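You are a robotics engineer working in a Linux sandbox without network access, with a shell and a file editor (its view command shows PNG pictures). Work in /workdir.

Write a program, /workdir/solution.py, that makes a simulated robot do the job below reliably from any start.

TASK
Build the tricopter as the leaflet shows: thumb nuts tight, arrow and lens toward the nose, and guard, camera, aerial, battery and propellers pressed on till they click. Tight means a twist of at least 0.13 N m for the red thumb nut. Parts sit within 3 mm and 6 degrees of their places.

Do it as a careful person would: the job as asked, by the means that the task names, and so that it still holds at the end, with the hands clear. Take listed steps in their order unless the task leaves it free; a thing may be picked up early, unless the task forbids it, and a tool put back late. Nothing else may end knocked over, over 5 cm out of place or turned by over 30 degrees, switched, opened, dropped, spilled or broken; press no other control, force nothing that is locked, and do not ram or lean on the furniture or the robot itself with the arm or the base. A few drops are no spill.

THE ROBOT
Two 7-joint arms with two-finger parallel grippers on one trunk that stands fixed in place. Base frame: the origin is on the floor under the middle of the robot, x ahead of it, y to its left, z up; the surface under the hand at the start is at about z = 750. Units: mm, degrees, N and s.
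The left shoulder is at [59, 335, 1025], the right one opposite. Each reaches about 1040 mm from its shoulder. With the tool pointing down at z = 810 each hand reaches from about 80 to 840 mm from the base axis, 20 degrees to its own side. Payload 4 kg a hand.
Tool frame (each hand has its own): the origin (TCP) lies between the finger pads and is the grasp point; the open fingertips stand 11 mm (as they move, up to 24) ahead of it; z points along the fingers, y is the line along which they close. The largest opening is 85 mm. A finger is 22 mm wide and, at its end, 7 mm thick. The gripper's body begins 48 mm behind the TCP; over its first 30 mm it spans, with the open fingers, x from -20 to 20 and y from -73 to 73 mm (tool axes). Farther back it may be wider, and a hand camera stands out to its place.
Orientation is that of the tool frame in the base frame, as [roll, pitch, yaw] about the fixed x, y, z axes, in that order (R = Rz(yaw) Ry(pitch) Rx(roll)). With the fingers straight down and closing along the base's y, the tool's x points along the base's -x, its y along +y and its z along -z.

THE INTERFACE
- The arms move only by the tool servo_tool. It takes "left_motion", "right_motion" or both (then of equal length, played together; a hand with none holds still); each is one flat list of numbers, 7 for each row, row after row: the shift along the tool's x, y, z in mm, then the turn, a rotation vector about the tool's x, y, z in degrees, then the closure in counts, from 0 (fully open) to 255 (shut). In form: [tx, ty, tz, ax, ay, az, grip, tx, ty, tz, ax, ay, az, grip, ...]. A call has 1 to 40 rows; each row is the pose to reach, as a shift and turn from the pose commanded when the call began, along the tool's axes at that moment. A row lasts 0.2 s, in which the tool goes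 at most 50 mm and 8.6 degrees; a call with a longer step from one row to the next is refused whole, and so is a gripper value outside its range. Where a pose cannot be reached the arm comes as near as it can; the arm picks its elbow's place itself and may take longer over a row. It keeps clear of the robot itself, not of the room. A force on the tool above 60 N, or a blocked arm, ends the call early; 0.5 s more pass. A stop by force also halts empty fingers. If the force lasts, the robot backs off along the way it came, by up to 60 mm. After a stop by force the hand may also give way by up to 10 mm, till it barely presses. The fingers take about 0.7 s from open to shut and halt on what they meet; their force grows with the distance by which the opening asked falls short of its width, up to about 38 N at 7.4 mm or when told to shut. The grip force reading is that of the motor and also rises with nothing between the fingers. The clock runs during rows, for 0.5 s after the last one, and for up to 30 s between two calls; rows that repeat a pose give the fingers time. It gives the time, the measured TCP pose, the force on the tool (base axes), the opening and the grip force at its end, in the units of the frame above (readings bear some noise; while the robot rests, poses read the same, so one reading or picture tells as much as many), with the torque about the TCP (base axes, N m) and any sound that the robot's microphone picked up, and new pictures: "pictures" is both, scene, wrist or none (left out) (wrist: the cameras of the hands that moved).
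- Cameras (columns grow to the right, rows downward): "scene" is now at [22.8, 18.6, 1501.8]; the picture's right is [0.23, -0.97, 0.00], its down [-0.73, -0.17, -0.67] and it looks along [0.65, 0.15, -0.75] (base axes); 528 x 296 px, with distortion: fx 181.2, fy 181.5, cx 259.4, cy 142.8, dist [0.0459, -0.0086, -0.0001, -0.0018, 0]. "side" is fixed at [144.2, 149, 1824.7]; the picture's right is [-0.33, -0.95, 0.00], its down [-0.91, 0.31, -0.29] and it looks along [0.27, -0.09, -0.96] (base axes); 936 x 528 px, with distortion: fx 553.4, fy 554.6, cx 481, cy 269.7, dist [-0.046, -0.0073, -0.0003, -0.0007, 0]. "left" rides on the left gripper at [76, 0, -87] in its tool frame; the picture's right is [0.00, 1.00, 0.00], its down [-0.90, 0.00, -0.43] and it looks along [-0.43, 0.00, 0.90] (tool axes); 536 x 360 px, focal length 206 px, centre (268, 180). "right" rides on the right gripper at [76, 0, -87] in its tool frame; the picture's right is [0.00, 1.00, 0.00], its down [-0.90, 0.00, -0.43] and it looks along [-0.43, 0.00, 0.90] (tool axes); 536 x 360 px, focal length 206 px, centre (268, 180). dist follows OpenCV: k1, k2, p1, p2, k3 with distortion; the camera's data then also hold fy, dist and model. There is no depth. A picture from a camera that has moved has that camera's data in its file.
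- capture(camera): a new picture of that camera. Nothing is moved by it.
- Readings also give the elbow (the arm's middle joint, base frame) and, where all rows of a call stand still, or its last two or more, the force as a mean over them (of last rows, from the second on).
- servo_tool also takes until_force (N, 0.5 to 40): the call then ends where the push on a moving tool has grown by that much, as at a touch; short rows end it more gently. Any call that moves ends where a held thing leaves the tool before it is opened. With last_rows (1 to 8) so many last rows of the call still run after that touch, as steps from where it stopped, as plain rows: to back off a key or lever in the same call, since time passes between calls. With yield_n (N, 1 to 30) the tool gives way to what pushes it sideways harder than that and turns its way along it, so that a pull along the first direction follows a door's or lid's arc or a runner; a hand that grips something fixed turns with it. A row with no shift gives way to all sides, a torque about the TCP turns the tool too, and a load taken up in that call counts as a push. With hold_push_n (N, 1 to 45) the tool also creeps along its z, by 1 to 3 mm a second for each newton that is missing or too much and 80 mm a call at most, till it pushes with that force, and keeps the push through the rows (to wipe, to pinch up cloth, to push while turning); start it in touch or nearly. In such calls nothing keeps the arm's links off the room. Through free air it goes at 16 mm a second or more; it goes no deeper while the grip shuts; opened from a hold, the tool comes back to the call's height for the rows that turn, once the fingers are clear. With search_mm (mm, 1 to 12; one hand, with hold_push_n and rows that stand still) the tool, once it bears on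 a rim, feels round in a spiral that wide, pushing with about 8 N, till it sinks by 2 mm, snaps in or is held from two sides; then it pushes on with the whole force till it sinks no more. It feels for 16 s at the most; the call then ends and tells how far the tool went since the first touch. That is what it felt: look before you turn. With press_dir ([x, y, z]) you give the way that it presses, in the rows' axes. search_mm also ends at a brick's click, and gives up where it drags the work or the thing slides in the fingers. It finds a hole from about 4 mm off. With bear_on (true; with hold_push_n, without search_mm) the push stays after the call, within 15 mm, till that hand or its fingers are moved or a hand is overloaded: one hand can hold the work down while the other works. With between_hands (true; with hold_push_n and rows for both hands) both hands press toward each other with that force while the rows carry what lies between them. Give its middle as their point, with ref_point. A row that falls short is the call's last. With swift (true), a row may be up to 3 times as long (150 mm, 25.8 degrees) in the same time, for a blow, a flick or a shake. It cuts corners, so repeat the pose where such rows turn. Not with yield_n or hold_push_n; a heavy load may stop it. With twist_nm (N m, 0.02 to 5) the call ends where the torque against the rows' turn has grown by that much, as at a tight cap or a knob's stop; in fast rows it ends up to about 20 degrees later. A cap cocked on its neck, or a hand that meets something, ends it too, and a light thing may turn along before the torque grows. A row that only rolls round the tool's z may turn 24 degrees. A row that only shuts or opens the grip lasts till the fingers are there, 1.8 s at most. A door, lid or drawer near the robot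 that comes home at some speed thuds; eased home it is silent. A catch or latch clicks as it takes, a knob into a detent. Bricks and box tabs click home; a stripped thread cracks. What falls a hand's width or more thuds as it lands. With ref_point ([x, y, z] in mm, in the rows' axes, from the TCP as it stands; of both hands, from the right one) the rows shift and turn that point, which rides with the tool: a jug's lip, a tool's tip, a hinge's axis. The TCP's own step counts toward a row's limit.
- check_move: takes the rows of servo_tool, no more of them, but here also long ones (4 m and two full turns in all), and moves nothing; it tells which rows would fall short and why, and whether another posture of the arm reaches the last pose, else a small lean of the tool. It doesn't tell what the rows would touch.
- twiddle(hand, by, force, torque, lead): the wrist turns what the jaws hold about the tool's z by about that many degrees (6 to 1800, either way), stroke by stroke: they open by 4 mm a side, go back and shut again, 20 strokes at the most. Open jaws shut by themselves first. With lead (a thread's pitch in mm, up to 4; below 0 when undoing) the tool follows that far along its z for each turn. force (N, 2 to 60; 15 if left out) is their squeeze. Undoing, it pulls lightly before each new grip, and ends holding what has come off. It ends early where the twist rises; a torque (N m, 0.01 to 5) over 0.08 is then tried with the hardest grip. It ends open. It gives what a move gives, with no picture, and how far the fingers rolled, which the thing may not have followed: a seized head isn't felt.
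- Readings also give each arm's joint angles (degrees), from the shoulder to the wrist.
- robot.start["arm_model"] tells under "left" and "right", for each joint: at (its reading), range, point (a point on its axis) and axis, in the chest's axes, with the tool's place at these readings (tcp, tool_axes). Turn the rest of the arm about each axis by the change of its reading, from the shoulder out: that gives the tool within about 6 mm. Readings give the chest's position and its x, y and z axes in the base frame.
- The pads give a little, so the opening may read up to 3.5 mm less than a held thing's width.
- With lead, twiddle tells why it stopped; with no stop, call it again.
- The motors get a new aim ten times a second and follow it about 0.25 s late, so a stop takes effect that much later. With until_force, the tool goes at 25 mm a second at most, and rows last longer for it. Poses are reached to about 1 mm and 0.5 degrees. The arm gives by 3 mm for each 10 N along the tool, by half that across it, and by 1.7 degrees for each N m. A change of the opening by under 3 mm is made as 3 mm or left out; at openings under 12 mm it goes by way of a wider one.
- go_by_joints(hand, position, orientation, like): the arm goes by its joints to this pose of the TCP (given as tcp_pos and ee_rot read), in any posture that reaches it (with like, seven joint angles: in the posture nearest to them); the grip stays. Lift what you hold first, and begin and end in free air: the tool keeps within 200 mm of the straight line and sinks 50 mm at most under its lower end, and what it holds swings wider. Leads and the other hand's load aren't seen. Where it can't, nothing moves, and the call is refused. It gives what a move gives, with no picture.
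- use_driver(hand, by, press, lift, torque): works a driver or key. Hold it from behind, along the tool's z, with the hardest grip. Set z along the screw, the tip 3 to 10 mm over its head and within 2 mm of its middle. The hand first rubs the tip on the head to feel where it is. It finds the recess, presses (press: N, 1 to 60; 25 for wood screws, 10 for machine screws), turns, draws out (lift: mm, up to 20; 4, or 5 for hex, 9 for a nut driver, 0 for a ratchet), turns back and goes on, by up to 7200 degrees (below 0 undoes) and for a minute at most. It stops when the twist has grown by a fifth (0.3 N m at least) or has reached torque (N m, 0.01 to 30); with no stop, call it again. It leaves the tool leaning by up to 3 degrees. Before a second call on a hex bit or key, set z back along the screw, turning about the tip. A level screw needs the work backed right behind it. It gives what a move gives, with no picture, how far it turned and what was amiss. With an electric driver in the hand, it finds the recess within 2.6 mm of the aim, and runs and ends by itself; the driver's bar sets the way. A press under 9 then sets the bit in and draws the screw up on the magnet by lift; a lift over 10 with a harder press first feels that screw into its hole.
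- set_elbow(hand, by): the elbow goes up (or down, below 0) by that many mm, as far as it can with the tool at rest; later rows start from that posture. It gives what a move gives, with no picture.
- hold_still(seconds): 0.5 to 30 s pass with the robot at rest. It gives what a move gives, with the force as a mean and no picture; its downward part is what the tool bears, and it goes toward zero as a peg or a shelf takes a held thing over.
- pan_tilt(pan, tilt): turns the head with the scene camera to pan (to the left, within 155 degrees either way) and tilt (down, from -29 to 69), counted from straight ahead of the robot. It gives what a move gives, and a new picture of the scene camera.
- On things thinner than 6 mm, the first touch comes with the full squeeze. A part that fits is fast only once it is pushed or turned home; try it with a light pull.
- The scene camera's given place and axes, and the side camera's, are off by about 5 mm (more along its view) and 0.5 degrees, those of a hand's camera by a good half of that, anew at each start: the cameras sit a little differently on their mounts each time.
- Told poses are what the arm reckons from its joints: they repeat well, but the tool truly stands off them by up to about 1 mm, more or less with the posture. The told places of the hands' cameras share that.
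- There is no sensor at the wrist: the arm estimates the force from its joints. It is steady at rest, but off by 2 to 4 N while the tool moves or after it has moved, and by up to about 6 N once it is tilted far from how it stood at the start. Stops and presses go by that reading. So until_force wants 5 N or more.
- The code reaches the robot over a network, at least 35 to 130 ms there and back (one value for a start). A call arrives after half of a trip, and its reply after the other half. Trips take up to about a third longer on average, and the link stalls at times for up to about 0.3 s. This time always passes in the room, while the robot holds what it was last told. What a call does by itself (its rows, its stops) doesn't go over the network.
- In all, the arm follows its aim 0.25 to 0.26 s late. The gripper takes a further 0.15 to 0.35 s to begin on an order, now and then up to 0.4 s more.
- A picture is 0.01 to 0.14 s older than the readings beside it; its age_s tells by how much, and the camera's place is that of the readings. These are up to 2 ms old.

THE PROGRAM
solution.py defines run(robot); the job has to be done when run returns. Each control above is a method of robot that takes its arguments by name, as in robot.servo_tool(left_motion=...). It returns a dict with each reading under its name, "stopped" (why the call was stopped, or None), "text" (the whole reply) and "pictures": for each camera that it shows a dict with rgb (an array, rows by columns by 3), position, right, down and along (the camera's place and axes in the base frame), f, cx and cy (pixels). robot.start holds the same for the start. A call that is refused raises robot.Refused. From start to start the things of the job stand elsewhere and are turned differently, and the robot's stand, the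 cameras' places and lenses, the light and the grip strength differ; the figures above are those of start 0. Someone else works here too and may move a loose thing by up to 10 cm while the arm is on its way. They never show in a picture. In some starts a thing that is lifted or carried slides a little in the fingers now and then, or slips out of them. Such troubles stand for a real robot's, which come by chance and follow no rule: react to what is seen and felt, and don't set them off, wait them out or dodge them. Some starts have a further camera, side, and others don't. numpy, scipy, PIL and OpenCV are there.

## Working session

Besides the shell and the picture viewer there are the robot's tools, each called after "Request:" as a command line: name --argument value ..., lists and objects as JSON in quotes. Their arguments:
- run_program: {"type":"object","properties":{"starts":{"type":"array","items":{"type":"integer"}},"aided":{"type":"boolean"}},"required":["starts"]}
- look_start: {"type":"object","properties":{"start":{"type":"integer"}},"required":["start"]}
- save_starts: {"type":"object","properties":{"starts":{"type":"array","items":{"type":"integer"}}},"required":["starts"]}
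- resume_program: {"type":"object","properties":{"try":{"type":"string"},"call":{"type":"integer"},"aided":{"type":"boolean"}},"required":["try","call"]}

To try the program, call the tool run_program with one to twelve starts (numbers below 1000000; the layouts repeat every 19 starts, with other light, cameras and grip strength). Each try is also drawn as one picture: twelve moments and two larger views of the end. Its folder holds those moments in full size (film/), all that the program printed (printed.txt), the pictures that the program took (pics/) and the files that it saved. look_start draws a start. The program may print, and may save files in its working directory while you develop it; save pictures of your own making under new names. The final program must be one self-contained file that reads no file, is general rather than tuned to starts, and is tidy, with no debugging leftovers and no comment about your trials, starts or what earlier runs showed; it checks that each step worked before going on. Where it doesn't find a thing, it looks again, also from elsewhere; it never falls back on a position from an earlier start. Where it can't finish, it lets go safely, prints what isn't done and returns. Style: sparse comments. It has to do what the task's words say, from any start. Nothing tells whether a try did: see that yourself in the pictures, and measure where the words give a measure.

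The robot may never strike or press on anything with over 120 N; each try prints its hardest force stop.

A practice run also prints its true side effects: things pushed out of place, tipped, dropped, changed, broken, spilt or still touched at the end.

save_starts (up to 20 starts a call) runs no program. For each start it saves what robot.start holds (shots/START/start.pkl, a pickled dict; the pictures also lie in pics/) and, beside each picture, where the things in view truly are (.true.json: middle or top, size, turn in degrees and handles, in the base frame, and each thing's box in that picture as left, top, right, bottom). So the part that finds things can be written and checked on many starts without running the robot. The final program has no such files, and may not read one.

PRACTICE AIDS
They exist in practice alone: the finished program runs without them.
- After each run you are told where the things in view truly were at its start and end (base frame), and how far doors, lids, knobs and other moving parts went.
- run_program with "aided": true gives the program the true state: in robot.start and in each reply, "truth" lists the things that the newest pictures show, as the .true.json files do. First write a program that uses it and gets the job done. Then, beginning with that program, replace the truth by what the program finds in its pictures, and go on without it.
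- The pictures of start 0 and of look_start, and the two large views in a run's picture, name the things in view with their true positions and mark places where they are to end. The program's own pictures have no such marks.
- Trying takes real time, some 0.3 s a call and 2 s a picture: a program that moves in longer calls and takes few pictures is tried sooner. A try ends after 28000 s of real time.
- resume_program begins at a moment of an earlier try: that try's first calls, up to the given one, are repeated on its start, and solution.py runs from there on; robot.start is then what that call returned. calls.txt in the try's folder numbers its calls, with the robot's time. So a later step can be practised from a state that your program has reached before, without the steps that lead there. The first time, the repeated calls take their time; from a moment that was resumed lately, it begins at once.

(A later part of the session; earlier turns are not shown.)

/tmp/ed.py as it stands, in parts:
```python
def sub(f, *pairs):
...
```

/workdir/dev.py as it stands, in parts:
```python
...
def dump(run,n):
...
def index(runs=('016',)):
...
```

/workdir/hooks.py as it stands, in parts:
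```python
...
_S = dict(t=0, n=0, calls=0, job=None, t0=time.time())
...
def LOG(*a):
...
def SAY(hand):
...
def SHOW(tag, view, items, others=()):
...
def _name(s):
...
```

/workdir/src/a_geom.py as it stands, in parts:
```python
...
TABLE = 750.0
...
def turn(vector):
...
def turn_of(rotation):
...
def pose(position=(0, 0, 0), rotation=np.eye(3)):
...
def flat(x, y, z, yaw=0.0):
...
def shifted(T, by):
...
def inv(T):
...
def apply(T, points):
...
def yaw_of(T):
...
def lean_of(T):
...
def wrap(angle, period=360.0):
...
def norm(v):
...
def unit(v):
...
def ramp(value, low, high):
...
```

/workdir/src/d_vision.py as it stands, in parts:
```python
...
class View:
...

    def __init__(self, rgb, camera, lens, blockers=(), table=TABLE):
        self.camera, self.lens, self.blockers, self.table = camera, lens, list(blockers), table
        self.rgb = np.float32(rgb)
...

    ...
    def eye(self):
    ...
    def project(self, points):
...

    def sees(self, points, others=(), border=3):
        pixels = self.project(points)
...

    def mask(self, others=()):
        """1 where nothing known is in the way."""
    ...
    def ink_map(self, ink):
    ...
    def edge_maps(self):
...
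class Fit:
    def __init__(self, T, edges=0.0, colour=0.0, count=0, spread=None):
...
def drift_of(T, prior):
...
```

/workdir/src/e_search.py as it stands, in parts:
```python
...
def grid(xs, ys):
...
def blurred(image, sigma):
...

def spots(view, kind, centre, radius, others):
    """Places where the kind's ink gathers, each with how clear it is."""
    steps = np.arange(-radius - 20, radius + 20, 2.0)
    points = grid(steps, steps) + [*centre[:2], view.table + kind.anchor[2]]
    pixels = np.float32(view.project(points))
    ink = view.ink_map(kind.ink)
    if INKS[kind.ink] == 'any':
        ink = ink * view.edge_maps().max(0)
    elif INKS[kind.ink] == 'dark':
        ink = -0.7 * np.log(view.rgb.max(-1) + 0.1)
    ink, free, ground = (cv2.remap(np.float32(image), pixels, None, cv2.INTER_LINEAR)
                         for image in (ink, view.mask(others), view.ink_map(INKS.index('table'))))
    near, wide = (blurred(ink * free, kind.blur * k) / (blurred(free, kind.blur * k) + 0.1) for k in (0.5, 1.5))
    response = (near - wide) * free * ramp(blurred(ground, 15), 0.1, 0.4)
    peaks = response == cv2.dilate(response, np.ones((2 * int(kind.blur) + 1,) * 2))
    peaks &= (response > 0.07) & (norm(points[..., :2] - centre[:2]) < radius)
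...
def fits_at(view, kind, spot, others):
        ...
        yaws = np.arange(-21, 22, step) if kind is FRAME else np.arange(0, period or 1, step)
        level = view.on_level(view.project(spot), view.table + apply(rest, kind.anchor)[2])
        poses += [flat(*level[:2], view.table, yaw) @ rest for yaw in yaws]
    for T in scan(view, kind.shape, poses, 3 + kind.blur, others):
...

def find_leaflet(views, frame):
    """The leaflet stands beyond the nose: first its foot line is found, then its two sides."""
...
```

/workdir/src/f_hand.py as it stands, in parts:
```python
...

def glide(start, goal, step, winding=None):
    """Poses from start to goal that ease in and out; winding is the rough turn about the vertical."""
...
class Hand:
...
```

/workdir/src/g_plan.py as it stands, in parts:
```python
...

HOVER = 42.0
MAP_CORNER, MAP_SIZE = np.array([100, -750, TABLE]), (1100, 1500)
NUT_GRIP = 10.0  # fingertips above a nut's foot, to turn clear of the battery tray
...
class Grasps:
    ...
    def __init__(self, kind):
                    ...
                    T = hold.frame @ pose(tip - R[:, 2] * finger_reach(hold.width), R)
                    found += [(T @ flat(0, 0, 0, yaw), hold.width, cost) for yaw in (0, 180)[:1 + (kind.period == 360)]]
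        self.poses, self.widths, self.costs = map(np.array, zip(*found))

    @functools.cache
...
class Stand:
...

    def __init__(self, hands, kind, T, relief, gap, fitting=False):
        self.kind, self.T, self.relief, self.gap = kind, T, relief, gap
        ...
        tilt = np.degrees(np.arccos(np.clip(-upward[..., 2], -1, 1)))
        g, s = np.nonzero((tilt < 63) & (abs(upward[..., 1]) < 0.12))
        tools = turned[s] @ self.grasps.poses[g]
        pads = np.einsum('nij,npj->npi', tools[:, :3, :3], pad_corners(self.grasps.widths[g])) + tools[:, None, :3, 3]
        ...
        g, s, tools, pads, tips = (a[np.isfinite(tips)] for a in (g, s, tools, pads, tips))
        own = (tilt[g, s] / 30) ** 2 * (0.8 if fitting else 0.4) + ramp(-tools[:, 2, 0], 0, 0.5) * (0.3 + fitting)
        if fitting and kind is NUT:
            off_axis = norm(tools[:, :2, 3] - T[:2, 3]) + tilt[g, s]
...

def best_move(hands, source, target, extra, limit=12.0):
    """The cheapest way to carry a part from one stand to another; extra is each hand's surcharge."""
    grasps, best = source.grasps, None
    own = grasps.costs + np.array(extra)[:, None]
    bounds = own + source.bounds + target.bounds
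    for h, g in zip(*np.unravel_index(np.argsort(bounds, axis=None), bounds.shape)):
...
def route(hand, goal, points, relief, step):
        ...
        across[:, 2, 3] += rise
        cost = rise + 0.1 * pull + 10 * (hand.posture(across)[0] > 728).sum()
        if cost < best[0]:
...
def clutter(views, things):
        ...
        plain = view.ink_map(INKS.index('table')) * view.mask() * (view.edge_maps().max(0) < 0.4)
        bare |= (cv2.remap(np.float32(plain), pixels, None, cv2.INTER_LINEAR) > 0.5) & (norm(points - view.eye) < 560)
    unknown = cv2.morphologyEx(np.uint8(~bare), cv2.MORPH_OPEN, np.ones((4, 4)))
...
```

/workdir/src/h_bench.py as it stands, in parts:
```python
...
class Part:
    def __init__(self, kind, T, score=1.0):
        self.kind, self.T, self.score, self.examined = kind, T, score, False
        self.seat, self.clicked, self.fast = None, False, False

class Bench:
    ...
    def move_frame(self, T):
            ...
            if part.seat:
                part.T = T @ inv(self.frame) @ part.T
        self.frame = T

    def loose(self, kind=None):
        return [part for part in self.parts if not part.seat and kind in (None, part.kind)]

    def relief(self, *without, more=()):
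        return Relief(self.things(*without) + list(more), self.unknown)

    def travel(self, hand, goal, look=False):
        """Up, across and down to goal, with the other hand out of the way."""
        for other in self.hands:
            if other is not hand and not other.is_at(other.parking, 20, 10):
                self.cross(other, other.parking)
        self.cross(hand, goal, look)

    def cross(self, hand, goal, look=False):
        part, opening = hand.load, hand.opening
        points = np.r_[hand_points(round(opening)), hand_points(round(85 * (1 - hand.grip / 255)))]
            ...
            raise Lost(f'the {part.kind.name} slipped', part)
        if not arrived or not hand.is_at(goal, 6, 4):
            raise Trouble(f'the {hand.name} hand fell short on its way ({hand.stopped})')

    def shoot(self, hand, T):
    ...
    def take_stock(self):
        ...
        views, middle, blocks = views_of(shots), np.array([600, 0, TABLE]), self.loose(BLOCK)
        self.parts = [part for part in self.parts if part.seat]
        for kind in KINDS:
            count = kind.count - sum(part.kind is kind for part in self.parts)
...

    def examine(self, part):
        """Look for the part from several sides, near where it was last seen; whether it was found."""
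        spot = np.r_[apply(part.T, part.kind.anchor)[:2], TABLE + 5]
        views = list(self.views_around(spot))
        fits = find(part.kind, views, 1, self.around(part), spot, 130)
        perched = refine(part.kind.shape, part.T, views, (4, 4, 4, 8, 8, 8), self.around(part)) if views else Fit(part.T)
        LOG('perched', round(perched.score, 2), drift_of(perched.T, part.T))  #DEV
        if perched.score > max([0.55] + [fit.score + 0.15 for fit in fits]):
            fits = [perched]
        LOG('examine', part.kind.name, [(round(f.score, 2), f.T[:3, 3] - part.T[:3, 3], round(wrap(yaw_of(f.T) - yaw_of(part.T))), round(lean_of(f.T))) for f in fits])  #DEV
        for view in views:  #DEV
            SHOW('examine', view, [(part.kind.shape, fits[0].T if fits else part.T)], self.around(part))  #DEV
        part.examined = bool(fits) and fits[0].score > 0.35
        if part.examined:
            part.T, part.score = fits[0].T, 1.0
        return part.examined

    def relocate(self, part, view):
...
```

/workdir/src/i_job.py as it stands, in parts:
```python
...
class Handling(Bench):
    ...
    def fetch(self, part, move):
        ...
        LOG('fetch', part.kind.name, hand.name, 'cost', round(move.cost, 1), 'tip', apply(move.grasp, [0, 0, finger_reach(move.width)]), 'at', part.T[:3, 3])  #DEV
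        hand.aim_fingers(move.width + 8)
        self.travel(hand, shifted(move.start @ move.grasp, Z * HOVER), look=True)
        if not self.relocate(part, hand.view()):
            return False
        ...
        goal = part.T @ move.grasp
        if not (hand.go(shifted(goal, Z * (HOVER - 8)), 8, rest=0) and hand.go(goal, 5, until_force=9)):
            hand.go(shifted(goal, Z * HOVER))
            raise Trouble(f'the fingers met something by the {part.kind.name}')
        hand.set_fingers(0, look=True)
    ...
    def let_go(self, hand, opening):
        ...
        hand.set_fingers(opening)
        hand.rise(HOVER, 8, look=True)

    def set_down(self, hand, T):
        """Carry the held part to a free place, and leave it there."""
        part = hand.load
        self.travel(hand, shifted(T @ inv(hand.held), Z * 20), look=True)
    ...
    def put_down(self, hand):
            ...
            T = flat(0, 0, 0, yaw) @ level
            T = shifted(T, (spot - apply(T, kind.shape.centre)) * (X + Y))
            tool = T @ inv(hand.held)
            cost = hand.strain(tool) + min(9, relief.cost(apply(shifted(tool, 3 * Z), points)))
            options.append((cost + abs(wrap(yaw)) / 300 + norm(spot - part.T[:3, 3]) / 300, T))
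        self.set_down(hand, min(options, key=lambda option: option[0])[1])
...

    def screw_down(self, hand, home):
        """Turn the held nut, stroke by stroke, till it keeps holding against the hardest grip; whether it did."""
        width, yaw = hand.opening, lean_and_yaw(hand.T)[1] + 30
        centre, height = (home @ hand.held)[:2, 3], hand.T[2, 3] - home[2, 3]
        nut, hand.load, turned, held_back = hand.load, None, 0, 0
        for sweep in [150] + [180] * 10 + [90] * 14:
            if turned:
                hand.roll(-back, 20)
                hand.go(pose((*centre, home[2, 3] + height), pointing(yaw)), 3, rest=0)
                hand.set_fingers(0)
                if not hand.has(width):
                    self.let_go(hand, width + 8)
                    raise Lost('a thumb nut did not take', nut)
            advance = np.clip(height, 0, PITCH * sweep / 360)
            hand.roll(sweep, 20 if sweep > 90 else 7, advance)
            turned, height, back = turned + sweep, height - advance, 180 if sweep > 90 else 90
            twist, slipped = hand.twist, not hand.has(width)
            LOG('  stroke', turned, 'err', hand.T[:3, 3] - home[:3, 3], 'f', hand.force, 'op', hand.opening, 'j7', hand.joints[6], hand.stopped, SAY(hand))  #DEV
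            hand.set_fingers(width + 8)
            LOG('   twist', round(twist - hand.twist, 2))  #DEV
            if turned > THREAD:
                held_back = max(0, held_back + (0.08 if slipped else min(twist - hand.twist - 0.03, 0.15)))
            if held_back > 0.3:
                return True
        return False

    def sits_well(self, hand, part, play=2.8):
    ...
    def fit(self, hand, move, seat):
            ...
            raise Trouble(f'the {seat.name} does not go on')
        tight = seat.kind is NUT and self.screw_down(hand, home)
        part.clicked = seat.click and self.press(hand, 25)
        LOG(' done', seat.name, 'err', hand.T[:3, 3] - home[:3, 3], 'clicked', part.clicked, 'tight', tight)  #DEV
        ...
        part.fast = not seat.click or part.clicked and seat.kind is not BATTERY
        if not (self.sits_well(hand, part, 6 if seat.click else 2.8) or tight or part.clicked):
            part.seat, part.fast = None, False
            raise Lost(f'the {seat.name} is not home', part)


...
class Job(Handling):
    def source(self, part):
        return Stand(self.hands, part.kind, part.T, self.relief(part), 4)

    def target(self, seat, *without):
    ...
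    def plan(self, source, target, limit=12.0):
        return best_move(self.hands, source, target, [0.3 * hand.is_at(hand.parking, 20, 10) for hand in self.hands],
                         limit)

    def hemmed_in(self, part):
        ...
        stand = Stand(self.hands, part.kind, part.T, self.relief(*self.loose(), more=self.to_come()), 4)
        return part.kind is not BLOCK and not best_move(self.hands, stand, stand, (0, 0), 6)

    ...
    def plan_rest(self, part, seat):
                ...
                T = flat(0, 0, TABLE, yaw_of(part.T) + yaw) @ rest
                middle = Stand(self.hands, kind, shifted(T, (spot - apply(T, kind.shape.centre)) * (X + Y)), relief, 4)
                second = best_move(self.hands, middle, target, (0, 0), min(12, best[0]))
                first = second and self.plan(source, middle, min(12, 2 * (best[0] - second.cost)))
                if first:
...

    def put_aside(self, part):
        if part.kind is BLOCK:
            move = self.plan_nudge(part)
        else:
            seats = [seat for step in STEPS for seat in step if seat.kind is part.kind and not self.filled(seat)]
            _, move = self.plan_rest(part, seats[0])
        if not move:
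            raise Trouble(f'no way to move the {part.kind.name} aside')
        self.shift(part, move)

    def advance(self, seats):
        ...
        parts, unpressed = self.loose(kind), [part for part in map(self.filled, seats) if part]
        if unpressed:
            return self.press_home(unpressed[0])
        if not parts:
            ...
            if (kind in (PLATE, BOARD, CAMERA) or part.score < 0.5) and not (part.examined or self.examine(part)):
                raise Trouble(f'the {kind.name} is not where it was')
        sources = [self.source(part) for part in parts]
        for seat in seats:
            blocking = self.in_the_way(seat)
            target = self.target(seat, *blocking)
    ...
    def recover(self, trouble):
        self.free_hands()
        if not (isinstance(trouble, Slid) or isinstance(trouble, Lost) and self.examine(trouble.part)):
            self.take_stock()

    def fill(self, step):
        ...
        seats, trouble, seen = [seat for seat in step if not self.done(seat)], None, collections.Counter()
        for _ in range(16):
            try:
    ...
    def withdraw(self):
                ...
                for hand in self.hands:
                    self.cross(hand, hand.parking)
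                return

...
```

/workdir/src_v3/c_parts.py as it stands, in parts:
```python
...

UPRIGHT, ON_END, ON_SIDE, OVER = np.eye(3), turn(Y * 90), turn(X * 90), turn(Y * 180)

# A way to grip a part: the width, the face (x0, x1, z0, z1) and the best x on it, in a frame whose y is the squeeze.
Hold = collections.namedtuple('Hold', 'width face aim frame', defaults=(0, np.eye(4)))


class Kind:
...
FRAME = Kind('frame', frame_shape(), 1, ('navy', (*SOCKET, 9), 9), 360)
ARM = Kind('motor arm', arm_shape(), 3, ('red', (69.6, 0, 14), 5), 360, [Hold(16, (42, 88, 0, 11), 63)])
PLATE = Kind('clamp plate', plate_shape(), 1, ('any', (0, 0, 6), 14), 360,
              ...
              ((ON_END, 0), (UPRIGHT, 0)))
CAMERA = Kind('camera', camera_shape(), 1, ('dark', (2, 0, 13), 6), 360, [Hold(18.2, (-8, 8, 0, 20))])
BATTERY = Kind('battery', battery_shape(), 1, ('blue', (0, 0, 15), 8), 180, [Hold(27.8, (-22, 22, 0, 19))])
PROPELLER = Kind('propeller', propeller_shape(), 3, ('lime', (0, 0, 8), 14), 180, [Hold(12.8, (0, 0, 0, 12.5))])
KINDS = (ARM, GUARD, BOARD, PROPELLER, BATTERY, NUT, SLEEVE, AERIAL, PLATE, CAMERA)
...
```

```bash
cd /workdir && cat > /tmp/e2.py <<'E'
from ed import sub
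sub('c_parts.py',
'''# A way to grip a part: the width, the face (x0, x1, z0, z1) and the best x on it, in a frame whose y is the squeeze.
Hold = collections.namedtuple('Hold', 'width face aim frame', defaults=(0, np.eye(4)))
''', '''# A way to grip a part: the width, the face (x0, x1, z0, z1) and the best x on it, in a frame whose y is the squeeze.
# A spare hold serves only to pick up a part that has fallen over.
Hold = collections.namedtuple('Hold', 'width face aim frame spare', defaults=(0, np.eye(4), False))
''',
"UPRIGHT, ON_END, ON_SIDE, OVER = np.eye(3), turn(Y * 90), turn(X * 90), turn(Y * 180)",
"UPRIGHT, ON_END, ON_SIDE = np.eye(3), turn(Y * 90), turn(X * 90)",
"360, [Hold(16, (42, 88, 0, 11), 63)])", "360,\n           [Hold(16, (42, 88, 0, 11), 63), Hold(14.4, (59, 80, -6, 6), 70, pose(Z * 7.2, ON_SIDE), True)])",
"360, [Hold(18.2, (-8, 8, 0, 20))])", "360,\n              [Hold(18.2, (-8, 8, 0, 20)), Hold(27.2, (-5, 5, 8, 18), 0, flat(5, 0, 0, 90), True)])",
"180, [Hold(27.8, (-22, 22, 0, 19))])", "180,\n               [Hold(27.8, (-22, 22, 0, 19)), Hold(47.7, (-12, 12, 1, 17), 0, flat(0, 0, 0, 90), True)])",
"180, [Hold(12.8, (0, 0, 0, 12.5))])", "180,\n                 [Hold(12.8, (0, 0, 0, 12.5)), Hold(14, (-4, 4, -4, 4), 0, pose(Z * 7, ON_SIDE), True)])")
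sub('e_search.py',
'''def spots(view, kind, centre, radius, others):
    """Places where the kind's ink gathers, each with how clear it is."""
    steps = np.arange(-radius - 20, radius + 20, 2.0)
    points = grid(steps, steps) + [*centre[:2], view.table + kind.anchor[2]]
    pixels = np.float32(view.project(points))
    ink = view.ink_map(kind.ink)
    if INKS[kind.ink] == 'any':
        ink = ink * view.edge_maps().max(0)
    elif INKS[kind.ink] == 'dark':
        ink = -0.7 * np.log(view.rgb.max(-1) + 0.1)
    ink, free, ground = (cv2.remap(np.float32(image), pixels, None, cv2.INTER_LINEAR)
                         for image in (ink, view.mask(others), view.ink_map(INKS.index('table'))))
    near, wide = (blurred(ink * free, kind.blur * k) / (blurred(free, kind.blur * k) + 0.1) for k in (0.5, 1.5))
    response = (near - wide) * free * ramp(blurred(ground, 15), 0.1, 0.4)
    peaks''', '''def gathering(view, kind, points, others):
    """How much the kind's ink gathers at each point of a level 2 mm grid."""
    ink = view.ink_map(kind.ink)
    if INKS[kind.ink] == 'any':
        ink = ink * view.edge_maps().max(0)
    elif INKS[kind.ink] == 'dark':
        ink = -0.7 * np.log(view.rgb.max(-1) + 0.1)
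    ink, free = view.spread(ink, points), view.spread(view.mask(others), points)
    near, wide = (blurred(ink * free, kind.blur * k) / (blurred(free, kind.blur * k) + 0.1) for k in (0.5, 1.5))
    return (near - wide) * free


def spots(view, kind, centre, radius, others):
    """Places on the table where the kind's ink gathers, each with how clear it is."""
    steps = np.arange(-radius - 20, radius + 20, 2.0)
    points = grid(steps, steps) + [*centre[:2], TABLE + kind.anchor[2]]
    ground = view.spread(view.ink_map(INKS.index('table')), points)
    response = gathering(view, kind, points, others) * ramp(blurred(ground, 15), 0.1, 0.4)
    peaks''',
"view.table + apply(rest", "TABLE + apply(rest",
"flat(*level[:2], view.table, yaw)", "flat(*level[:2], TABLE, yaw)",
'''def find_leaflet(''', '''def tumble(kind, views, spot):
    """The likeliest poses, any way up, of a part whose ink is at that spot: a search from coarse to fine."""
    random, shape = np.random.default_rng(0), kind.shape
    rotations = [turn(Z * yaw) for yaw in range(0, kind.period or 1, 6)]
    rotations += list(Rotation.from_quat(random.normal(size=(150 + kind.period, 4))).as_matrix())
    poses = [pose(spot - R @ kind.anchor, R) for R in rotations]
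    for span, spread in ((2 + kind.blur / 2, 12), (3, 6), (2, 0)):
        shifts, found, best = np.array(list(itertools.product(np.linspace(-span, span, 5), repeat=3))), [], []
        for T in poses:
            T = shifted(T, Z * max(0, TABLE - apply(T, shape.corners)[:, 2].min() - span / 2))
            scores = sum(agreement(view, shape, T, shifts) for view in views)
            scores[apply(T, shape.corners)[:, 2].min() + shifts[:, 2] < TABLE - 2] = 0
            found.append((scores.max(), shifted(T, shifts[scores.argmax()])))
        for _, T in sorted(found, key=lambda item: -item[0]):
            if len(best) < 8 and not any(alike(kind, T, other) for other in best):
                best.append(T)
        pivot = pose(shape.centre)
        poses = best + [T @ pivot @ pose(rotation=turn(by)) @ inv(pivot)
                        for T in best for by in random.normal(0, spread, (16, 3))]
    return best


def find_fallen(kind, views, others, last):
    """The best fit of a part that may lie any way up, also on other things, near its last pose."""
    steps, starts = np.arange(-130, 131, 2.0), [last]
    levels = np.array([grid(steps, steps) + [*last[:2, 3], TABLE + z] for z in range(5, 50, 6)])
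    like = [(shape, T, margin) for shape, T, margin in others
            if shape is LEAFLET or kind.ink in shape.paint[:, 6] or INKS[kind.ink] not in HUES]
    votes = sum(np.array([gathering(view, kind, points, like) for points in levels]) for view in views)
    least = 0.4 * votes.max()
    for _ in range(3):
        if votes.max() > least:
            spot = levels[np.unravel_index(votes.argmax(), votes.shape)]
            votes[norm(levels - spot) < 25] = 0
            starts += tumble(kind, views, spot)
    fits = [refine(kind.shape, T, views, (4, 4, 4, 8, 8, 8), others) for T in starts]
    fits = [cross_check(fit, kind, views, others) for fit in fits
            if apply(fit.T, kind.shape.corners)[:, 2].min() > TABLE - 2.5 and not overlaps(kind.shape, fit.T, others)]
    return max(fits + [Fit(last)], key=lambda fit: fit.score)


def find_leaflet(''')
sub('d_vision.py',
"    def __init__(self, rgb, camera, lens, blockers=(), table=TABLE):\n        self.camera, self.lens, self.blockers, self.table = camera, lens, list(blockers), table",
"    def __init__(self, rgb, camera, lens, blockers=()):\n        self.camera, self.lens, self.blockers = camera, lens, list(blockers)",
'''    def sees(self''', '''    def spread(self, image, points):
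        """An image's values at a grid of points in the room; 0 outside the picture."""
        return cv2.remap(np.float32(image), np.float32(self.project(points)), None, cv2.INTER_LINEAR)

    def sees(self''')
sub('g_plan.py',
'''        pixels = np.float32(view.project(points))
        plain =''', '''        plain =''',
"(cv2.remap(np.float32(plain), pixels, None, cv2.INTER_LINEAR) > 0.5)", "(view.spread(plain, points) > 0.5)",
'''                    found += [(T @ flat(0, 0, 0, yaw), hold.width, cost) for yaw in (0, 180)[:1 + (kind.period == 360)]]
        self.poses, self.widths, self.costs = map(np.array, zip(*found))
''', '''                    found += [(T @ flat(0, 0, 0, yaw), hold.width, cost, hold.spare)
                              for yaw in (0, 180)[:1 + (kind.period == 360)]]
        self.poses, self.widths, self.costs, self.spare = map(np.array, zip(*found))
''',
'''        g, s = np.nonzero((tilt < 63) & (abs(upward[..., 1]) < 0.12))
''', '''        askew, usable = abs(upward[..., 1]), ~self.grasps.spare[:, None] | (lean_of(T) > 10 or not lying)
        g, s = np.nonzero((tilt < 63) & (askew < (0.72 if kind.period else 0.14)) & usable)
'''.replace("(lean_of(T) > 10 or not lying)", "spare"),
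'''    def __init__(self, hands, kind, T, relief, gap, fitting=False):''', '''    def __init__(self, hands, kind, T, relief, gap, fitting=False, spare=False):''',
'''        own = (tilt[g, s] / 30) ** 2 * (0.8 if fitting else 0.4) + ramp(-tools[:, 2, 0], 0, 0.5) * (0.3 + fitting)
''', '''        own = ((tilt[g, s] / 30) ** 2 * (0.8 if fitting else 0.4) + ramp(-tools[:, 2, 0], 0, 0.5) * (0.3 + fitting)
               + 3 * askew[g, s])
''',
'''    """The cheapest way to carry a part from one stand to another; extra is each hand's surcharge."""
    grasps, best = source.grasps, None
    own = grasps.costs + np.array(extra)[:, None]
''', '''    """The cheapest way to carry a part from one stand to another; extra is a surcharge by hand and grasp."""
    grasps, best = source.grasps, None
    own = grasps.costs + extra + np.zeros((len(hands), 1))
''',
"def best_move(hands, source, target, extra, limit=12.0):", "def best_move(hands, source, target, limit=12.0, extra=0.0):",
"(hand.posture(across)[0] > 728)", "(hand.posture(across)[0] > 728)")
sub('f_hand.py', '''def glide(''', '''def way_out(T):
    """Upward, as far as that runs along the finger pads."""
    return unit(Z - T[:3, 1] * T[2, 1])


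def glide(''')
sub('h_bench.py',
"self.seat, self.clicked, self.fast = None, False, False", "self.seat, self.clicked, self.fast, self.fallen = None, False, False, False",
'''                self.cross(other, other.parking)
        self.cross(hand, goal, look)
''', '''                self.park(other)
        self.cross(hand, goal, look)

    def park(self, hand):
        try:
            self.cross(hand, hand.parking)
        except Trouble:
            hand.rise(max(1, hand.parking[2, 3] - hand.T[2, 3]))
        hand.straighten()
''',
'''        if not arrived or not hand.is_at(goal, 6, 4):
''', '''        if not arrived or not hand.is_at(goal, 6, 4):
            hand.misses += [] if hand.stopped else [goal]
''',
'''        self.parts = [part for part in self.parts if part.seat]
''', '''        self.parts = [part for part in self.parts if part.seat or part.fallen]
        for part in self.parts:
            part.examined = False
''',
'''    def examine(self, part):''', '''    def examine(self, part, lost=False):''',
'''        views = list(self.views_around(spot))
        fits = find(part.kind, views, 1, self.around(part), spot, 130)
        perched = refine(part.kind.shape, part.T, views, (4, 4, 4, 8, 8, 8), self.around(part)) if views else Fit(part.T)
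        LOG('perched', round(perched.score, 2), drift_of(perched.T, part.T))  #DEV
        if perched.score > max([0.55] + [fit.score + 0.15 for fit in fits]):
            fits = [perched]
        LOG('examine', part.kind.name, [(round(f.score, 2), f.T[:3, 3] - part.T[:3, 3], round(wrap(yaw_of(f.T) - yaw_of(part.T))), round(lean_of(f.T))) for f in fits])  #DEV
        for view in views:  #DEV
            SHOW('examine', view, [(part.kind.shape, fits[0].T if fits else part.T)], self.around(part))  #DEV
        part.examined = bool(fits) and fits[0].score > 0.35
        if part.examined:
            part.T, part.score = fits[0].T, 1.0
        return part.examined
''', '''        views, others = list(self.views_around(spot)), self.around(part)
        best = lying = (find(part.kind, views, 1, others, spot, 130) or [Fit(part.T)])[0]
        if views and (lost or part.fallen or lying.score < 0.5):
            fallen = find_fallen(part.kind, views, others, part.T)
            best = fallen if fallen.score > max(0.4, lying.score + 0.08) else lying
            EXAMINED(self, part, views, others, lying, fallen)  #DEV
        LOG('examine', part.kind.name, round(best.score, 2), best.T[:3, 3] - part.T[:3, 3], round(wrap(yaw_of(best.T) - yaw_of(part.T))), round(lean_of(best.T)), 'FALLEN' * (best is not lying))  #DEV
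        for view in views:  #DEV
            SHOW('examine', view, [(part.kind.shape, best.T)], others)  #DEV
        found, part.fallen = best.score > 0.35, best is not lying
        part.examined = found and not (part.fallen and norm(best.T[:2, 3] - part.T[:2, 3]) > 60)
        if found:
            part.T, part.score = best.T, 1.0
        return found
''')
sub('i_job.py',
'''        hand.aim_fingers(move.width + 8)
        self.travel(hand, shifted(move.start @ move.grasp, Z * HOVER), look=True)
''', '''        out = way_out(move.start @ move.grasp)
        hand.aim_fingers(move.width + 8)
        self.travel(hand, shifted(move.start @ move.grasp, out * HOVER), look=True)
''',
'''        if not (hand.go(shifted(goal, Z * (HOVER - 8)), 8, rest=0) and hand.go(goal, 5, until_force=9)):
            hand.go(shifted(goal, Z * HOVER))
''', '''        if not (hand.go(shifted(goal, out * (HOVER - 8)), 8, rest=0) and hand.go(goal, 5, until_force=9)):
            hand.go(shifted(goal, out * HOVER))
''',
'''        hand.rise(HOVER, 8, look=True)

    def set_down(self, hand, T):
        """Carry the held part to a free place, and leave it there."""
''', '''        hand.go(shifted(hand.T, way_out(hand.T) * HOVER), 8, look=True)

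    def set_down(self, hand, T, steady=True):
        """Carry the held part to a free place, and leave it there; if it is not steady, see how it settles."""
''',
'''        part.T = T
        self.relocate(part, hand.view())

    def put_down(self, hand):
        """Set the held part down as it best goes from the way it is held."""
        part, options = hand.load, []
        kind, relief = part.kind, self.relief(part, more=self.to_come())
        rest = max(kind.table_rests, key=lambda rest: rest[2, :3] @ part.T[2, :3])
        level = flat(0, 0, TABLE, yaw_of(part.T @ inv(rest))) @ rest
        points = np.r_[hand_points(round(hand.opening)), hand_points(round(hand.opening) + 8)]
        for spot, yaw in itertools.product(free_spots(relief, kind, part.T[:3, 3]), range(0, 360, 45)):
            T = flat(0, 0, 0, yaw) @ level
            T = shifted(T, (spot - apply(T, kind.shape.centre)) * (X + Y))
            tool = T @ inv(hand.held)
            cost = hand.strain(tool) + min(9, relief.cost(apply(shifted(tool, 3 * Z), points)))
            options.append((cost + abs(wrap(yaw)) / 300 + norm(spot - part.T[:3, 3]) / 300, T))
        self.set_down(hand, min(options, key=lambda option: option[0])[1])
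''', '''        part.T, part.fallen = T, False
        if not steady:
            raise Lost(f'the {part.kind.name} was left to settle', part)
        self.relocate(part, hand.view())

    def put_down(self, hand):
        """Set the held part down, as nearly the right way up as the hand can tilt it."""
        part, options = hand.load, []
        kind, relief = part.kind, self.relief(part, more=self.to_come())
        lean, yaw = lean_and_yaw(min((rest @ spin @ inv(hand.held) for rest in kind.table_rests for spin in kind.turns),
                                     key=lambda tool: tool[2, 2]))
        level = pose(rotation=turn(unit(lean) * min(norm(lean), STEEPEST)) @ pointing(yaw))
        points = np.r_[hand_points(round(hand.opening)), hand_points(round(hand.opening) + 8)]
        foot, tips = apply(level @ hand.held, kind.shape.corners)[:, 2].min(), apply(level, points)[:, 2].min()
        level = shifted(level @ hand.held, Z * (TABLE - min(foot, tips - 1)))
        for spot, yaw in itertools.product(free_spots(relief, kind, part.T[:3, 3]), range(0, 360, 30)):
            T = flat(0, 0, 0, yaw) @ level
            T = shifted(T, (spot - apply(T, kind.shape.centre)) * (X + Y))
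            tool = T @ inv(hand.held)
            cost = min(20, hand.strain(tool)) + min(9, relief.cost(apply(shifted(tool, 3 * Z), points)))
            options.append((cost + norm(turn_of(inv(hand.T) @ tool)) / 300 + norm(spot - part.T[:3, 3]) / 300, T))
        steady = norm(lean) < STEEPEST + 5 and foot < tips + 2
        self.set_down(hand, min(options, key=lambda option: option[0])[1], steady)
''',
'''    def screw_down(self, hand, home):
        """Turn the held nut, stroke by stroke, till it keeps holding against the hardest grip; whether it did."""
        width, yaw = hand.opening, lean_and_yaw(hand.T)[1] + 30
        centre, height = (home @ hand.held)[:2, 3], hand.T[2, 3] - home[2, 3]
        nut, hand.load, turned, held_back = hand.load, None, 0, 0
        for sweep in [150] + [180] * 10 + [90] * 14:
            if turned:
                hand.roll(-back, 20)
                hand.go(pose((*centre, home[2, 3] + height), pointing(yaw)), 3, rest=0)
                hand.set_fingers(0)
                if not hand.has(width):
                    self.let_go(hand, width + 8)
                    raise Lost('a thumb nut did not take', nut)
            advance = np.clip(height, 0, PITCH * sweep / 360)
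            hand.roll(sweep, 20 if sweep > 90 else 7, advance)
            turned, height, back = turned + sweep, height - advance, 180 if sweep > 90 else 90
            twist, slipped = hand.twist, not hand.has(width)
            LOG('  stroke', turned, 'err', hand.T[:3, 3] - home[:3, 3], 'f', hand.force, 'op', hand.opening, 'j7', hand.joints[6], hand.stopped, SAY(hand))  #DEV
            hand.set_fingers(width + 8)
            LOG('   twist', round(twist - hand.twist, 2))  #DEV
            if turned > THREAD:
                held_back = max(0, held_back + (0.08 if slipped else min(twist - hand.twist - 0.03, 0.15)))
            if held_back > 0.3:
                return True
        return False
''', '''    def screw_down(self, hand, seat, thread):
        """Turn the held nut, stroke by stroke, till it keeps holding against the hardest grip; whether it did."""
        width, yaw = hand.opening, lean_and_yaw(hand.T)[1] + 30
        x, y, foot = self.place_of(seat)[:3, 3]
        # How low the hand may follow the nut is judged both by sight and by where the nut bears.
        height = hand.T[2, 3]
        lowest = height - (hand.load.T[2, 3] - foot + PITCH * thread / 360) / 2 - 0.55
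        hand.load, turned, slips, held_back = None, 0, 0, 0
        for sweep in [150] + [180] * int((thread - 350) / 180) + [90] * 14:
            if turned:
                hand.go(pose((x, y, height), pointing(yaw)), 3, rest=0)
                hand.set_fingers(0)
            gripped, advance = hand.has(width), np.clip(height - lowest, 0, PITCH * sweep / 360)
            if gripped:
                hand.roll(sweep, 20 if sweep > 90 else 7, advance)
            turned, height, twist, slipped = turned + sweep, height - advance, hand.twist, not hand.has(width)
            LOG('  stroke', turned, 'err', hand.T[:3, 3] - [x, y, lowest], 'f', hand.force, 'op', hand.opening, 'j7', hand.joints[6], hand.stopped, SAY(hand))  #DEV
            hand.set_fingers(width + 8)
            LOG('   twist', round(twist - hand.twist, 2))  #DEV
            if slipped:
                slips, height = slips + 1, height - 0.3
            if gripped and turned > thread:
                held_back = max(0, held_back + (0.08 if slipped else min(twist - hand.twist - 0.03, 0.15)))
            if held_back > 0.3 or slips > 3:
                break
            hand.roll(-((yaw - lean_and_yaw(hand.T)[1] + 90) % 360 - 90), 20)
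        return held_back > 0.3
''',
'''        tight = seat.kind is NUT and self.screw_down(hand, home)
''', '''        tight = seat.kind is NUT and self.screw_down(hand, seat, THREAD)
''',
'''        if not (self.sits_well(hand, part, 6 if seat.click else 2.8) or tight or part.clicked):
            part.seat, part.fast = None, False
            raise Lost(f'the {seat.name} is not home', part)
''', '''        if not (tight or part.clicked or seat.kind is not NUT and self.sits_well(hand, part, 6 if seat.click else 2.8)):
            part.seat, part.fast = None, False
            raise Lost(f'the {seat.name} is not home', part)

    def tighten(self, nut, seat):
        """Go on turning a nut that sits on its stud."""
        stand = Stand(self.hands, NUT, flat(*nut.T[:3, 3]), self.relief(nut), 4, fitting=True)
        move, nut.T = best_move(self.hands, stand, stand), stand.T
        if not move:
            raise Trouble(f'no way to turn the {seat.name}')
        if self.fetch(nut, move):
            self.move_frame(move.hand.frame)
            thread = np.clip((nut.T[2, 3] - self.place_of(seat)[2, 3]) / PITCH * 360, 0, THREAD)
            tight = self.screw_down(move.hand, seat, thread)
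            self.let_go(move.hand, move.width + 5)
            nut.T = self.place_of(seat)
            if not (tight or self.sits_well(move.hand, nut, 1.5)):
                raise Lost(f'the {seat.name} is not home', nut)
            nut.seat, nut.fast = seat, True
''',
'''        return Stand(self.hands, part.kind, part.T, self.relief(part), 4)
''', '''        return Stand(self.hands, part.kind, part.T, self.relief(part), 4, spare=part.fallen)
''',
'''        return best_move(self.hands, source, target, [0.3 * hand.is_at(hand.parking, 20, 10) for hand in self.hands],
                         limit)
''', '''        parked = np.array([[hand.is_at(hand.parking, 20, 10)] for hand in self.hands])
        return best_move(self.hands, source, target, limit, 0.3 * parked)
''',
"best_move(self.hands, stand, stand, (0, 0), 6)", "best_move(self.hands, stand, stand, 6)",
'''                middle = Stand(self.hands, kind, shifted(T, (spot - apply(T, kind.shape.centre)) * (X + Y)), relief, 4)
                second = best_move(self.hands, middle, target, (0, 0), min(12, best[0]))
''', '''                T = shifted(T, (spot - apply(T, kind.shape.centre)) * (X + Y))
                middle = Stand(self.hands, kind, T, relief, 4, spare=part.fallen)
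                second = best_move(self.hands, middle, target, min(12, best[0]))
''',
'''    def put_aside(self, part):
        if part.kind is BLOCK:
            move = self.plan_nudge(part)
        else:
            seats = [seat for step in STEPS for seat in step if seat.kind is part.kind and not self.filled(seat)]
            _, move = self.plan_rest(part, seats[0])
        if not move:
            raise Trouble(f'no way to move the {part.kind.name} aside')
        self.shift(part, move)
''', '''    def turn_over(self, part):
        """Take a part that no one move can set upright, and tilt it as far as may be."""
        source = self.source(part)
        tilt = np.degrees(np.arccos(np.clip(-source.grasps.poses[:, 2, 2], -1, 1)))
        move = best_move(self.hands, source, source, 40, 0.02 * tilt + 0.25 * np.maximum(tilt - STEEPEST, 0))
        if not move:
            raise Trouble(f'no way to take the {part.kind.name}')
        if self.fetch(part, move):
            self.put_down(move.hand)

    def put_aside(self, part):
        seats = [seat for step in STEPS for seat in step if seat.kind is part.kind and not self.filled(seat)]
        move = self.plan_nudge(part) if part.kind is BLOCK else self.plan_rest(part, seats[0])[1]
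        if move:
            self.shift(part, move)
        elif part.fallen:
            self.turn_over(part)
        else:
            raise Trouble(f'no way to move the {part.kind.name} aside')

    def rescue(self, part):
        """Deal with a part that does not lie as parts do on the table."""
        if not part.examined:
            if not self.examine(part):
                raise Trouble(f'the {part.kind.name} is not where it was')
            return
        for seat in STEPS[2] if part.kind is NUT else ():
            if not self.filled(seat) and alike(NUT, shifted(self.place_of(seat), 2 * Z), part.T, 5, 12):
                return self.tighten(part, seat)
        self.put_aside(part)
''',
'''        if unpressed:
''', '''        for part in self.loose():
            if part.fallen:
                return self.rescue(part)
        if unpressed:
''',
'''                raise Trouble(f'the {kind.name} is not where it was')
        sources''', '''                raise Trouble(f'the {kind.name} is not where it was')
            if part.fallen:
                return
        sources''',
'''        if not (isinstance(trouble, Slid) or isinstance(trouble, Lost) and self.examine(trouble.part)):
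            self.take_stock()
''', '''        if isinstance(trouble, Slid) or isinstance(trouble, Lost) and self.examine(trouble.part, lost=True):
            return
        for hand in self.hands if trouble else ():
            self.park(hand)
        self.take_stock()
''',
"for _ in range(16):", "for _ in range(24):",
"                    self.cross(hand, hand.parking)\n", "                    self.park(hand)\n")
sub('g_plan.py', "HOVER = 42.0\n", "HOVER, STEEPEST = 42.0, 60.0\n", "(tilt < 63)", "(tilt < STEEPEST + 3)")
E
PYTHONPATH=/workdir python /tmp/e2.py
cat >> hooks.py <<'E'
def EXAMINED(job, part, views, others, lying, fallen):
    tr = []
    for h in job.hands:
        tr += [t for t in h.reply.get('truth') or [] if part.kind.name.split()[-1] in t['name'] and norm(np.array(t['centre'][:2]) - part.T[:2, 3]) < 200]
    tr = list({tuple(t['centre']): t for t in tr}.values())
    c = lambda f: (round(f.score, 2), apply(f.T, part.kind.shape.centre).round(), round(lean_of(f.T)))
    LOG('  lying', c(lying), 'fallen', c(fallen), 'truth', [(t['centre'], t.get('tilt'), t.get('yaw')) for t in tr])
    pickle.dump(dict(kind=part.kind.name, last=part.T, truth=tr, others=[(_name(s), T, m) for s, T, m in others],
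                     views=[dict(rgb=np.float16(v.rgb), ceiling=v.ceiling, camera=v.camera, lens=v.lens, blockers=[(_name(s), T, m) for s, T, m in v.blockers]) for v in views]),
                open(f"ex_{_S['calls']}.pkl", 'wb'))
E
./build.sh; grep -n "sits_well" src/i_job.py; python t11.py 0 1 2 3 4 5 6 7 8 > /tmp/o1.txt & python t11.py 9 10 11 12 13 14 15 16 17 18 > /tmp/o2.txt; wait; cat /tmp/o1.txt /tmp/o2.txt
```

```text
2092 solution.py
198:        part.fast = part.clicked or self.sits_well(hand, part, 1.5)
231:    def sits_well(self, hand, part, play=2.8):
264:        if not (tight or part.clicked or seat.kind is not NUT and self.sits_well(hand, part, 6 if seat.click else 2.8)):
280:            if not (tight or self.sits_well(move.hand, nut, 1.5)):
0 26 mot r1.7, **SHIFT sleeve r0.6[565. 115.], mot l2.3, **SHIFT propeller r0.9[ 525. -185.], mot l4.3, cla l1.1, thu l1.5, thu l1.7, thu l2.2, sle l0.8, sle l0.9, sle l1.3, sle r1.4, boa r1.5, gua r2.5, Pr0.5, **SHIFT aerial r4.6/45/-45[575. 135.], aer l0.5, Pl0.5, **SHIFT camera r1.5/-15/-15[578. -99.], cam r0.5, Pr0.5, bat r2.3, Pr0.5, pro r0.9, Pr0.5, pro r1.0, Pr0.5, pro l1.6, Pl0.5
1 26 **SHIFT guard r3.3[ 605. -165.], mot l1.2, **SHIFT sleeve l0.5[565. 115.], mot l1.3, **SHIFT thumb nut l0.1[385. -35.], **SHIFT motor arm l1.9/15/15[547. 288.], mot l1.9, cla l1.2, thu l1.5, thu l1.5, thu l2.1, sle l0.9, sle l0.9, sle l1.3, sle l1.4, boa r1.8, gua r2.5, Pr0.5, **SHIFT aerial l7.6/45/-45[585. -75.], aer r0.2, Pr0.5, cam r0.1, Pr0.5, bat r3.3, Pr0.5, pro r1.0, Pr0.5, pro r1.1, Pr0.5, pro l1.4, Pl0.5
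2 24 mot l1.2, **SHIFT propeller l0.5[455. -85.], mot l1.6, **SHIFT propeller l1.2[485. 265.], mot l3.2, cla l1.2, thu l1.5, thu l1.5, thu l2.9, sle l0.8, sle l1.0, sle r1.6, sle r2.1/-15/-15, boa r1.6/-15/-15, gua r3.1, Pl0.6, **SHIFT aerial l4.6/-45/45[425.  -5.], aer r0.2, Pr0.5, **SHIFT camera r1.3/-15/-15[422.  -1.], cam l0.4, Pl0.5, bat r2.4, Pr0.5, pro r0.9, Pr0.5, pro r1.0, Pr0.5, pro l1.5, Pl0.5
3 19 mot l1.3, mot l1.4, **SHIFT propeller l0.5[425. -25.], mot l3.0/15/15, cla l1.2, thu l1.5, thu l1.5, thu l2.1, sle l0.9, sle l1.5, sle r1.8, sle r2.1/-15/-15, boa r1.6/-15/-15, gua r4.2, Pl0.6, **SHIFT aerial r4.3/45/-45[625. -15.], aer r0.2, Pr0.5, cam l1.4, Pl0.5, bat r3.0, Pr0.5, pro r0.9, Pr0.5, pro r1.0, Pr0.5, pro r2.6/-15/-15, Pl0.6
4 18 mot l1.5, mot l1.9, **SHIFT guard l0.2[ 495. -105.], mot l2.5, cla l2.1, thu l1.5, thu l1.6, thu l3.2, sle l0.9, sle l0.9, sle r1.5, sle r2.1/-15/-15, boa r2.1/-15/-15, gua l2.8, Pl0.5, **SHIFT aerial l4.8/-45/45[475. 205.], aer l0.2, Pl0.5, cam l1.1/-15/-15, Pl0.5, bat l2.1, Pl0.5, pro r1.2, Pr0.5, pro r1.1, Pr0.5, pro l2.3/-15/-15, Pl0.5
5 28 mot l1.3, **SHIFT sleeve l0.6[455. -45.], mot l1.7, **SHIFT propeller l0.7[465. 165.], mot l2.0, cla l2.2, thu l1.5, thu l2.7, **SHIFT thumb nut l0.8/-15/-15[445.  25.], thu l1.5, sle l0.9, sle l1.9/-15/-15, sle r2.4/-15/-15, sle r3.7/-15/-15, boa r1.6/-15/-15, gua l3.6, Pl0.5, **SHIFT aerial r2.9/-15/-15[554. -97.], **SHIFT aerial r4.7/45/-45[ 615. -155.], aer r0.5, Pr0.5, cam l1.3, Pl1.4, **SHIFT battery r3.5/-30/-30[465. -75.], bat l2.1, Pl0.5, pro l0.8, Pl0.5, pro l1.1, Pl0.5, **SHIFT propeller r0.7[ 535. -135.], pro l1.0, Pl0.5
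6 24 mot l1.4, **SHIFT thumb nut l0.1[485. 115.], mot l1.9, **SHIFT propeller l0.4[505. 215.], mot l3.2, cla l1.2, thu l1.5, thu l1.6, thu l1.7, sle r1.2, sle r1.0, sle l1.6, sle r2.2, boa r1.7, gua r2.5, Pr0.5, **SHIFT aerial r4.3/45/-45[445. 105.], aer r0.2, Pr0.5, cam r0.2, Pr0.6, **SHIFT battery r1.4/-30/-30[415.  65.], bat r2.2, Pr0.5, pro r0.9, Pr0.5, pro r1.1, Pr0.5, pro l1.3, Pr0.6
7 19 mot l1.2, **SHIFT aerial l5.6/45/-45[ 625. -125.], mot l2.8, **SHIFT board l1.3[ 465. -125.], **SHIFT block under the board l0.8[588. -48.], mot l3.4/-15/-15, cla l2.1, thu l1.5, thu l1.5, thu l1.9, sle l1.5, sle r1.5, sle r1.8/-15/-15, sle l2.5, boa l1.7, gua l3.2, Pl0.5, aer r0.5, Pr0.5, cam r1.2/-15/-15, Pl0.6, bat r1.9, Pr0.5, pro r0.9, Pr0.5, pro r0.9, Pr0.5, pro r3.6/15/15, Pl0.6
8 17 mot l1.2, mot l1.3, **SHIFT camera l0.4[440. 146.], mot r2.1, cla l4.0/15/15, thu l1.5, thu l2.0, thu l2.8, sle l1.0, sle r1.3, sle l1.7, sle r2.4/-15/-15, boa r2.1/-15/-15, gua r3.1, Pl0.6, **SHIFT aerial r5.1/-45/45[395. -55.], aer r0.2, Pr0.5, cam l1.1, Pl0.5, bat r2.5, Pr0.5, pro r0.9, Pr0.5, pro r1.0, Pr0.5, pro r2.8/-15/-15, Pl0.6
9 27 mot l1.3, mot l1.8, mot l2.6, cla l1.7, thu l1.5, thu r1.8, thu l2.3, sle l1.1, sle r1.6, sle r2.1/-15/-15, sle l2.5/-15/-15, boa r1.9, gua r2.8, Pr0.5, **SHIFT aerial r0.1[429. 123.], **SHIFT aerial l4.8/45/-45[455. -75.], aer r0.3, Pr0.5, cam r1.1/-15/-15, Pl0.7, bat r1.8, Pr0.5, pro r0.9, Pr0.5, pro r1.0, Pr0.5, pro l1.2, Pl0.5
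10 22 mot r1.2, mot l1.8, **SHIFT aerial r5.3/45/-45[565. 155.], mot r3.9, cla l1.5, thu l1.5, thu l1.7, thu l2.1, sle l0.9, sle l1.3, sle l2.5, sle r3.5/15/15, boa r1.5, gua l3.2, Pl0.5, aer l0.2, Pl0.5, cam r1.5, Pr0.5, bat r2.2, Pr0.5, pro r0.9, Pr0.5, **SHIFT propeller r4.0/15/15[595. 115.], pro l1.2, Pl0.5, **SHIFT propeller r4.0/-30/-30[595. 115.], pro l0.9, Pl0.5
11 22 mot l1.5, mot l2.1, **SHIFT sleeve l0.5[405. -65.], mot l3.9, cla l1.7, thu l1.5, thu l2.8, **SHIFT thumb nut l0.7/-15/-15[ 595. -105.], thu r1.9, sle r1.2, sle l1.2, sle l0.9, sle r2.4/-15/-15, boa r2.1/-15/-15, gua r3.2, Pl0.6, **SHIFT aerial r4.3/-45/45[405. -85.], aer r0.2, Pr0.5, cam r1.1/-15/-15, Pl0.6, bat r2.2, Pr0.5, pro r0.9, Pr0.5, pro r0.9, Pr0.5, pro l1.9, Pl0.5
12 22 mot l1.1, mot l1.5, **SHIFT propeller r0.9[405. 115.], mot l4.2, cla l2.0, thu l1.5, thu l1.5, thu l2.2, sle l0.9, sle l0.9, sle l1.1, sle r1.4, boa r1.5, gua r2.5, Pr0.5, **SHIFT aerial l6.3/-45/45[475. 155.], aer l0.5, Pl0.5, cam r1.5/-15/-15, Pl0.7, bat r1.9, Pr0.5, pro r0.9, Pr0.5, pro r1.1, Pr0.5, pro l1.5, Pl0.5
13 23 mot l1.5, **SHIFT battery l0.1[ 475. -125.], mot l1.4, **SHIFT propeller l1.2[415.  45.], mot l2.6, cla l1.2, thu l1.5, thu l1.7, thu l2.9, sle l0.9, sle l0.9, sle l1.1, sle r2.5/-15/-15, boa r2.2/-15/-15, **SHIFT guard r0.3[525. -75.], gua l2.8, Pl0.5, **SHIFT aerial r4.8/45/-45[615. -15.], aer l0.4, Pl0.5, **SHIFT camera r0.9/15/15[429. -43.], cam l0.2, Pl0.5, bat l2.1, Pl0.5, pro l0.8, Pl0.5, pro l1.2, Pl0.5, pro l1.7, Pl0.5
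14 24 mot l1.3, mot l1.7, **SHIFT sleeve l0.5[495.  75.], mot l1.9, cla l1.2, thu r1.8, thu r1.6, thu l3.3, sle l1.1, sle l1.4, sle r2.2/-15/-15, sle r3.3/-15/-15, boa r1.6, gua r2.5, Pr0.5, **SHIFT aerial r0.3[408.  97.], **SHIFT aerial l5.0/45/-45[545. 145.], aer l0.5, Pl0.5, cam r0.7, Pr0.5, **SHIFT battery r1.2/-30/-30[515. 145.], bat r1.9, Pr0.5, pro l1.3, Pl0.5, pro r2.2, Pr0.5, pro r2.3, Pr0.5
15 26 mot l1.2, mot l1.3, mot l2.3, cla l1.1, thu l1.5, thu l3.0, **SHIFT thumb nut l0.9/-15/-15[475. 145.], thu l1.5, sle l0.9, sle l1.8/-15/-15, sle r2.7/-15/-15, **SHIFT sleeve r2.5/-30/-30[455. -45.], sle l1.4, boa r1.9/-15/-15, **SHIFT guard r0.3[445. -45.], gua l2.8, Pl0.5, **SHIFT aerial l0.4[444. 130.], **SHIFT aerial l4.3/45/-45[ 605. -135.], aer r0.5, Pr0.5, cam l2.4/-15/-15, Pl1.5, bat r3.3, Pl0.6, pro r0.9, Pr0.5, pro r1.0, Pr0.5, pro l1.3, Pl0.5
16 24 mot r1.2, mot l1.6, **SHIFT motor arm l3.9/30/30[620. 308.], mot l1.5, cla l1.2, thu l1.5, thu r1.8, thu r3.4, sle r0.9, sle r1.0, sle r1.1, sle r2.7, boa r1.5, gua r2.8, Pr0.5, **SHIFT aerial l2.9[565. 119.], **SHIFT aerial l4.6/45/-45[575. -75.], aer r0.2, Pr0.5, cam r0.1, Pr0.5, bat r2.1, Pr0.5, pro r1.2, Pr0.5, pro l1.8, Pl0.5, pro r3.0/15/15, Pr0.6
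17 20 mot r1.2, mot l1.5, mot l1.6, cla l1.2, thu l1.5, thu l2.3, thu r2.4, sle l1.2, sle r1.5, sle r1.8, sle l2.4/-15/-15, boa r2.1, gua r2.5, Pr0.5, **SHIFT aerial r1.9[440.  66.], **SHIFT aerial l5.1/45/-45[425. -95.], aer r0.2, Pr0.5, cam r1.2, Pr0.7, bat r3.0, Pr0.5, pro r0.9, Pr0.5, pro r0.9, Pr0.5, pro r2.6, Pr0.5
18 19 mot l1.2, mot l1.5, **SHIFT thumb nut l0.1[465. 135.], mot l1.8, cla l2.1, thu l1.5, thu l1.6, thu r2.8, sle r0.9, sle r1.0, sle r1.2, sle l1.6, boa r1.9, gua r3.4, Pr0.5, **SHIFT aerial r4.6/45/-45[575.  35.], aer r0.3, Pr0.5, cam r0.1, Pr0.5, bat r2.1, Pr0.5, pro r1.0, Pr0.5, pro r1.0, Pr0.5, pro r2.6/15/15, Pr0.5
```

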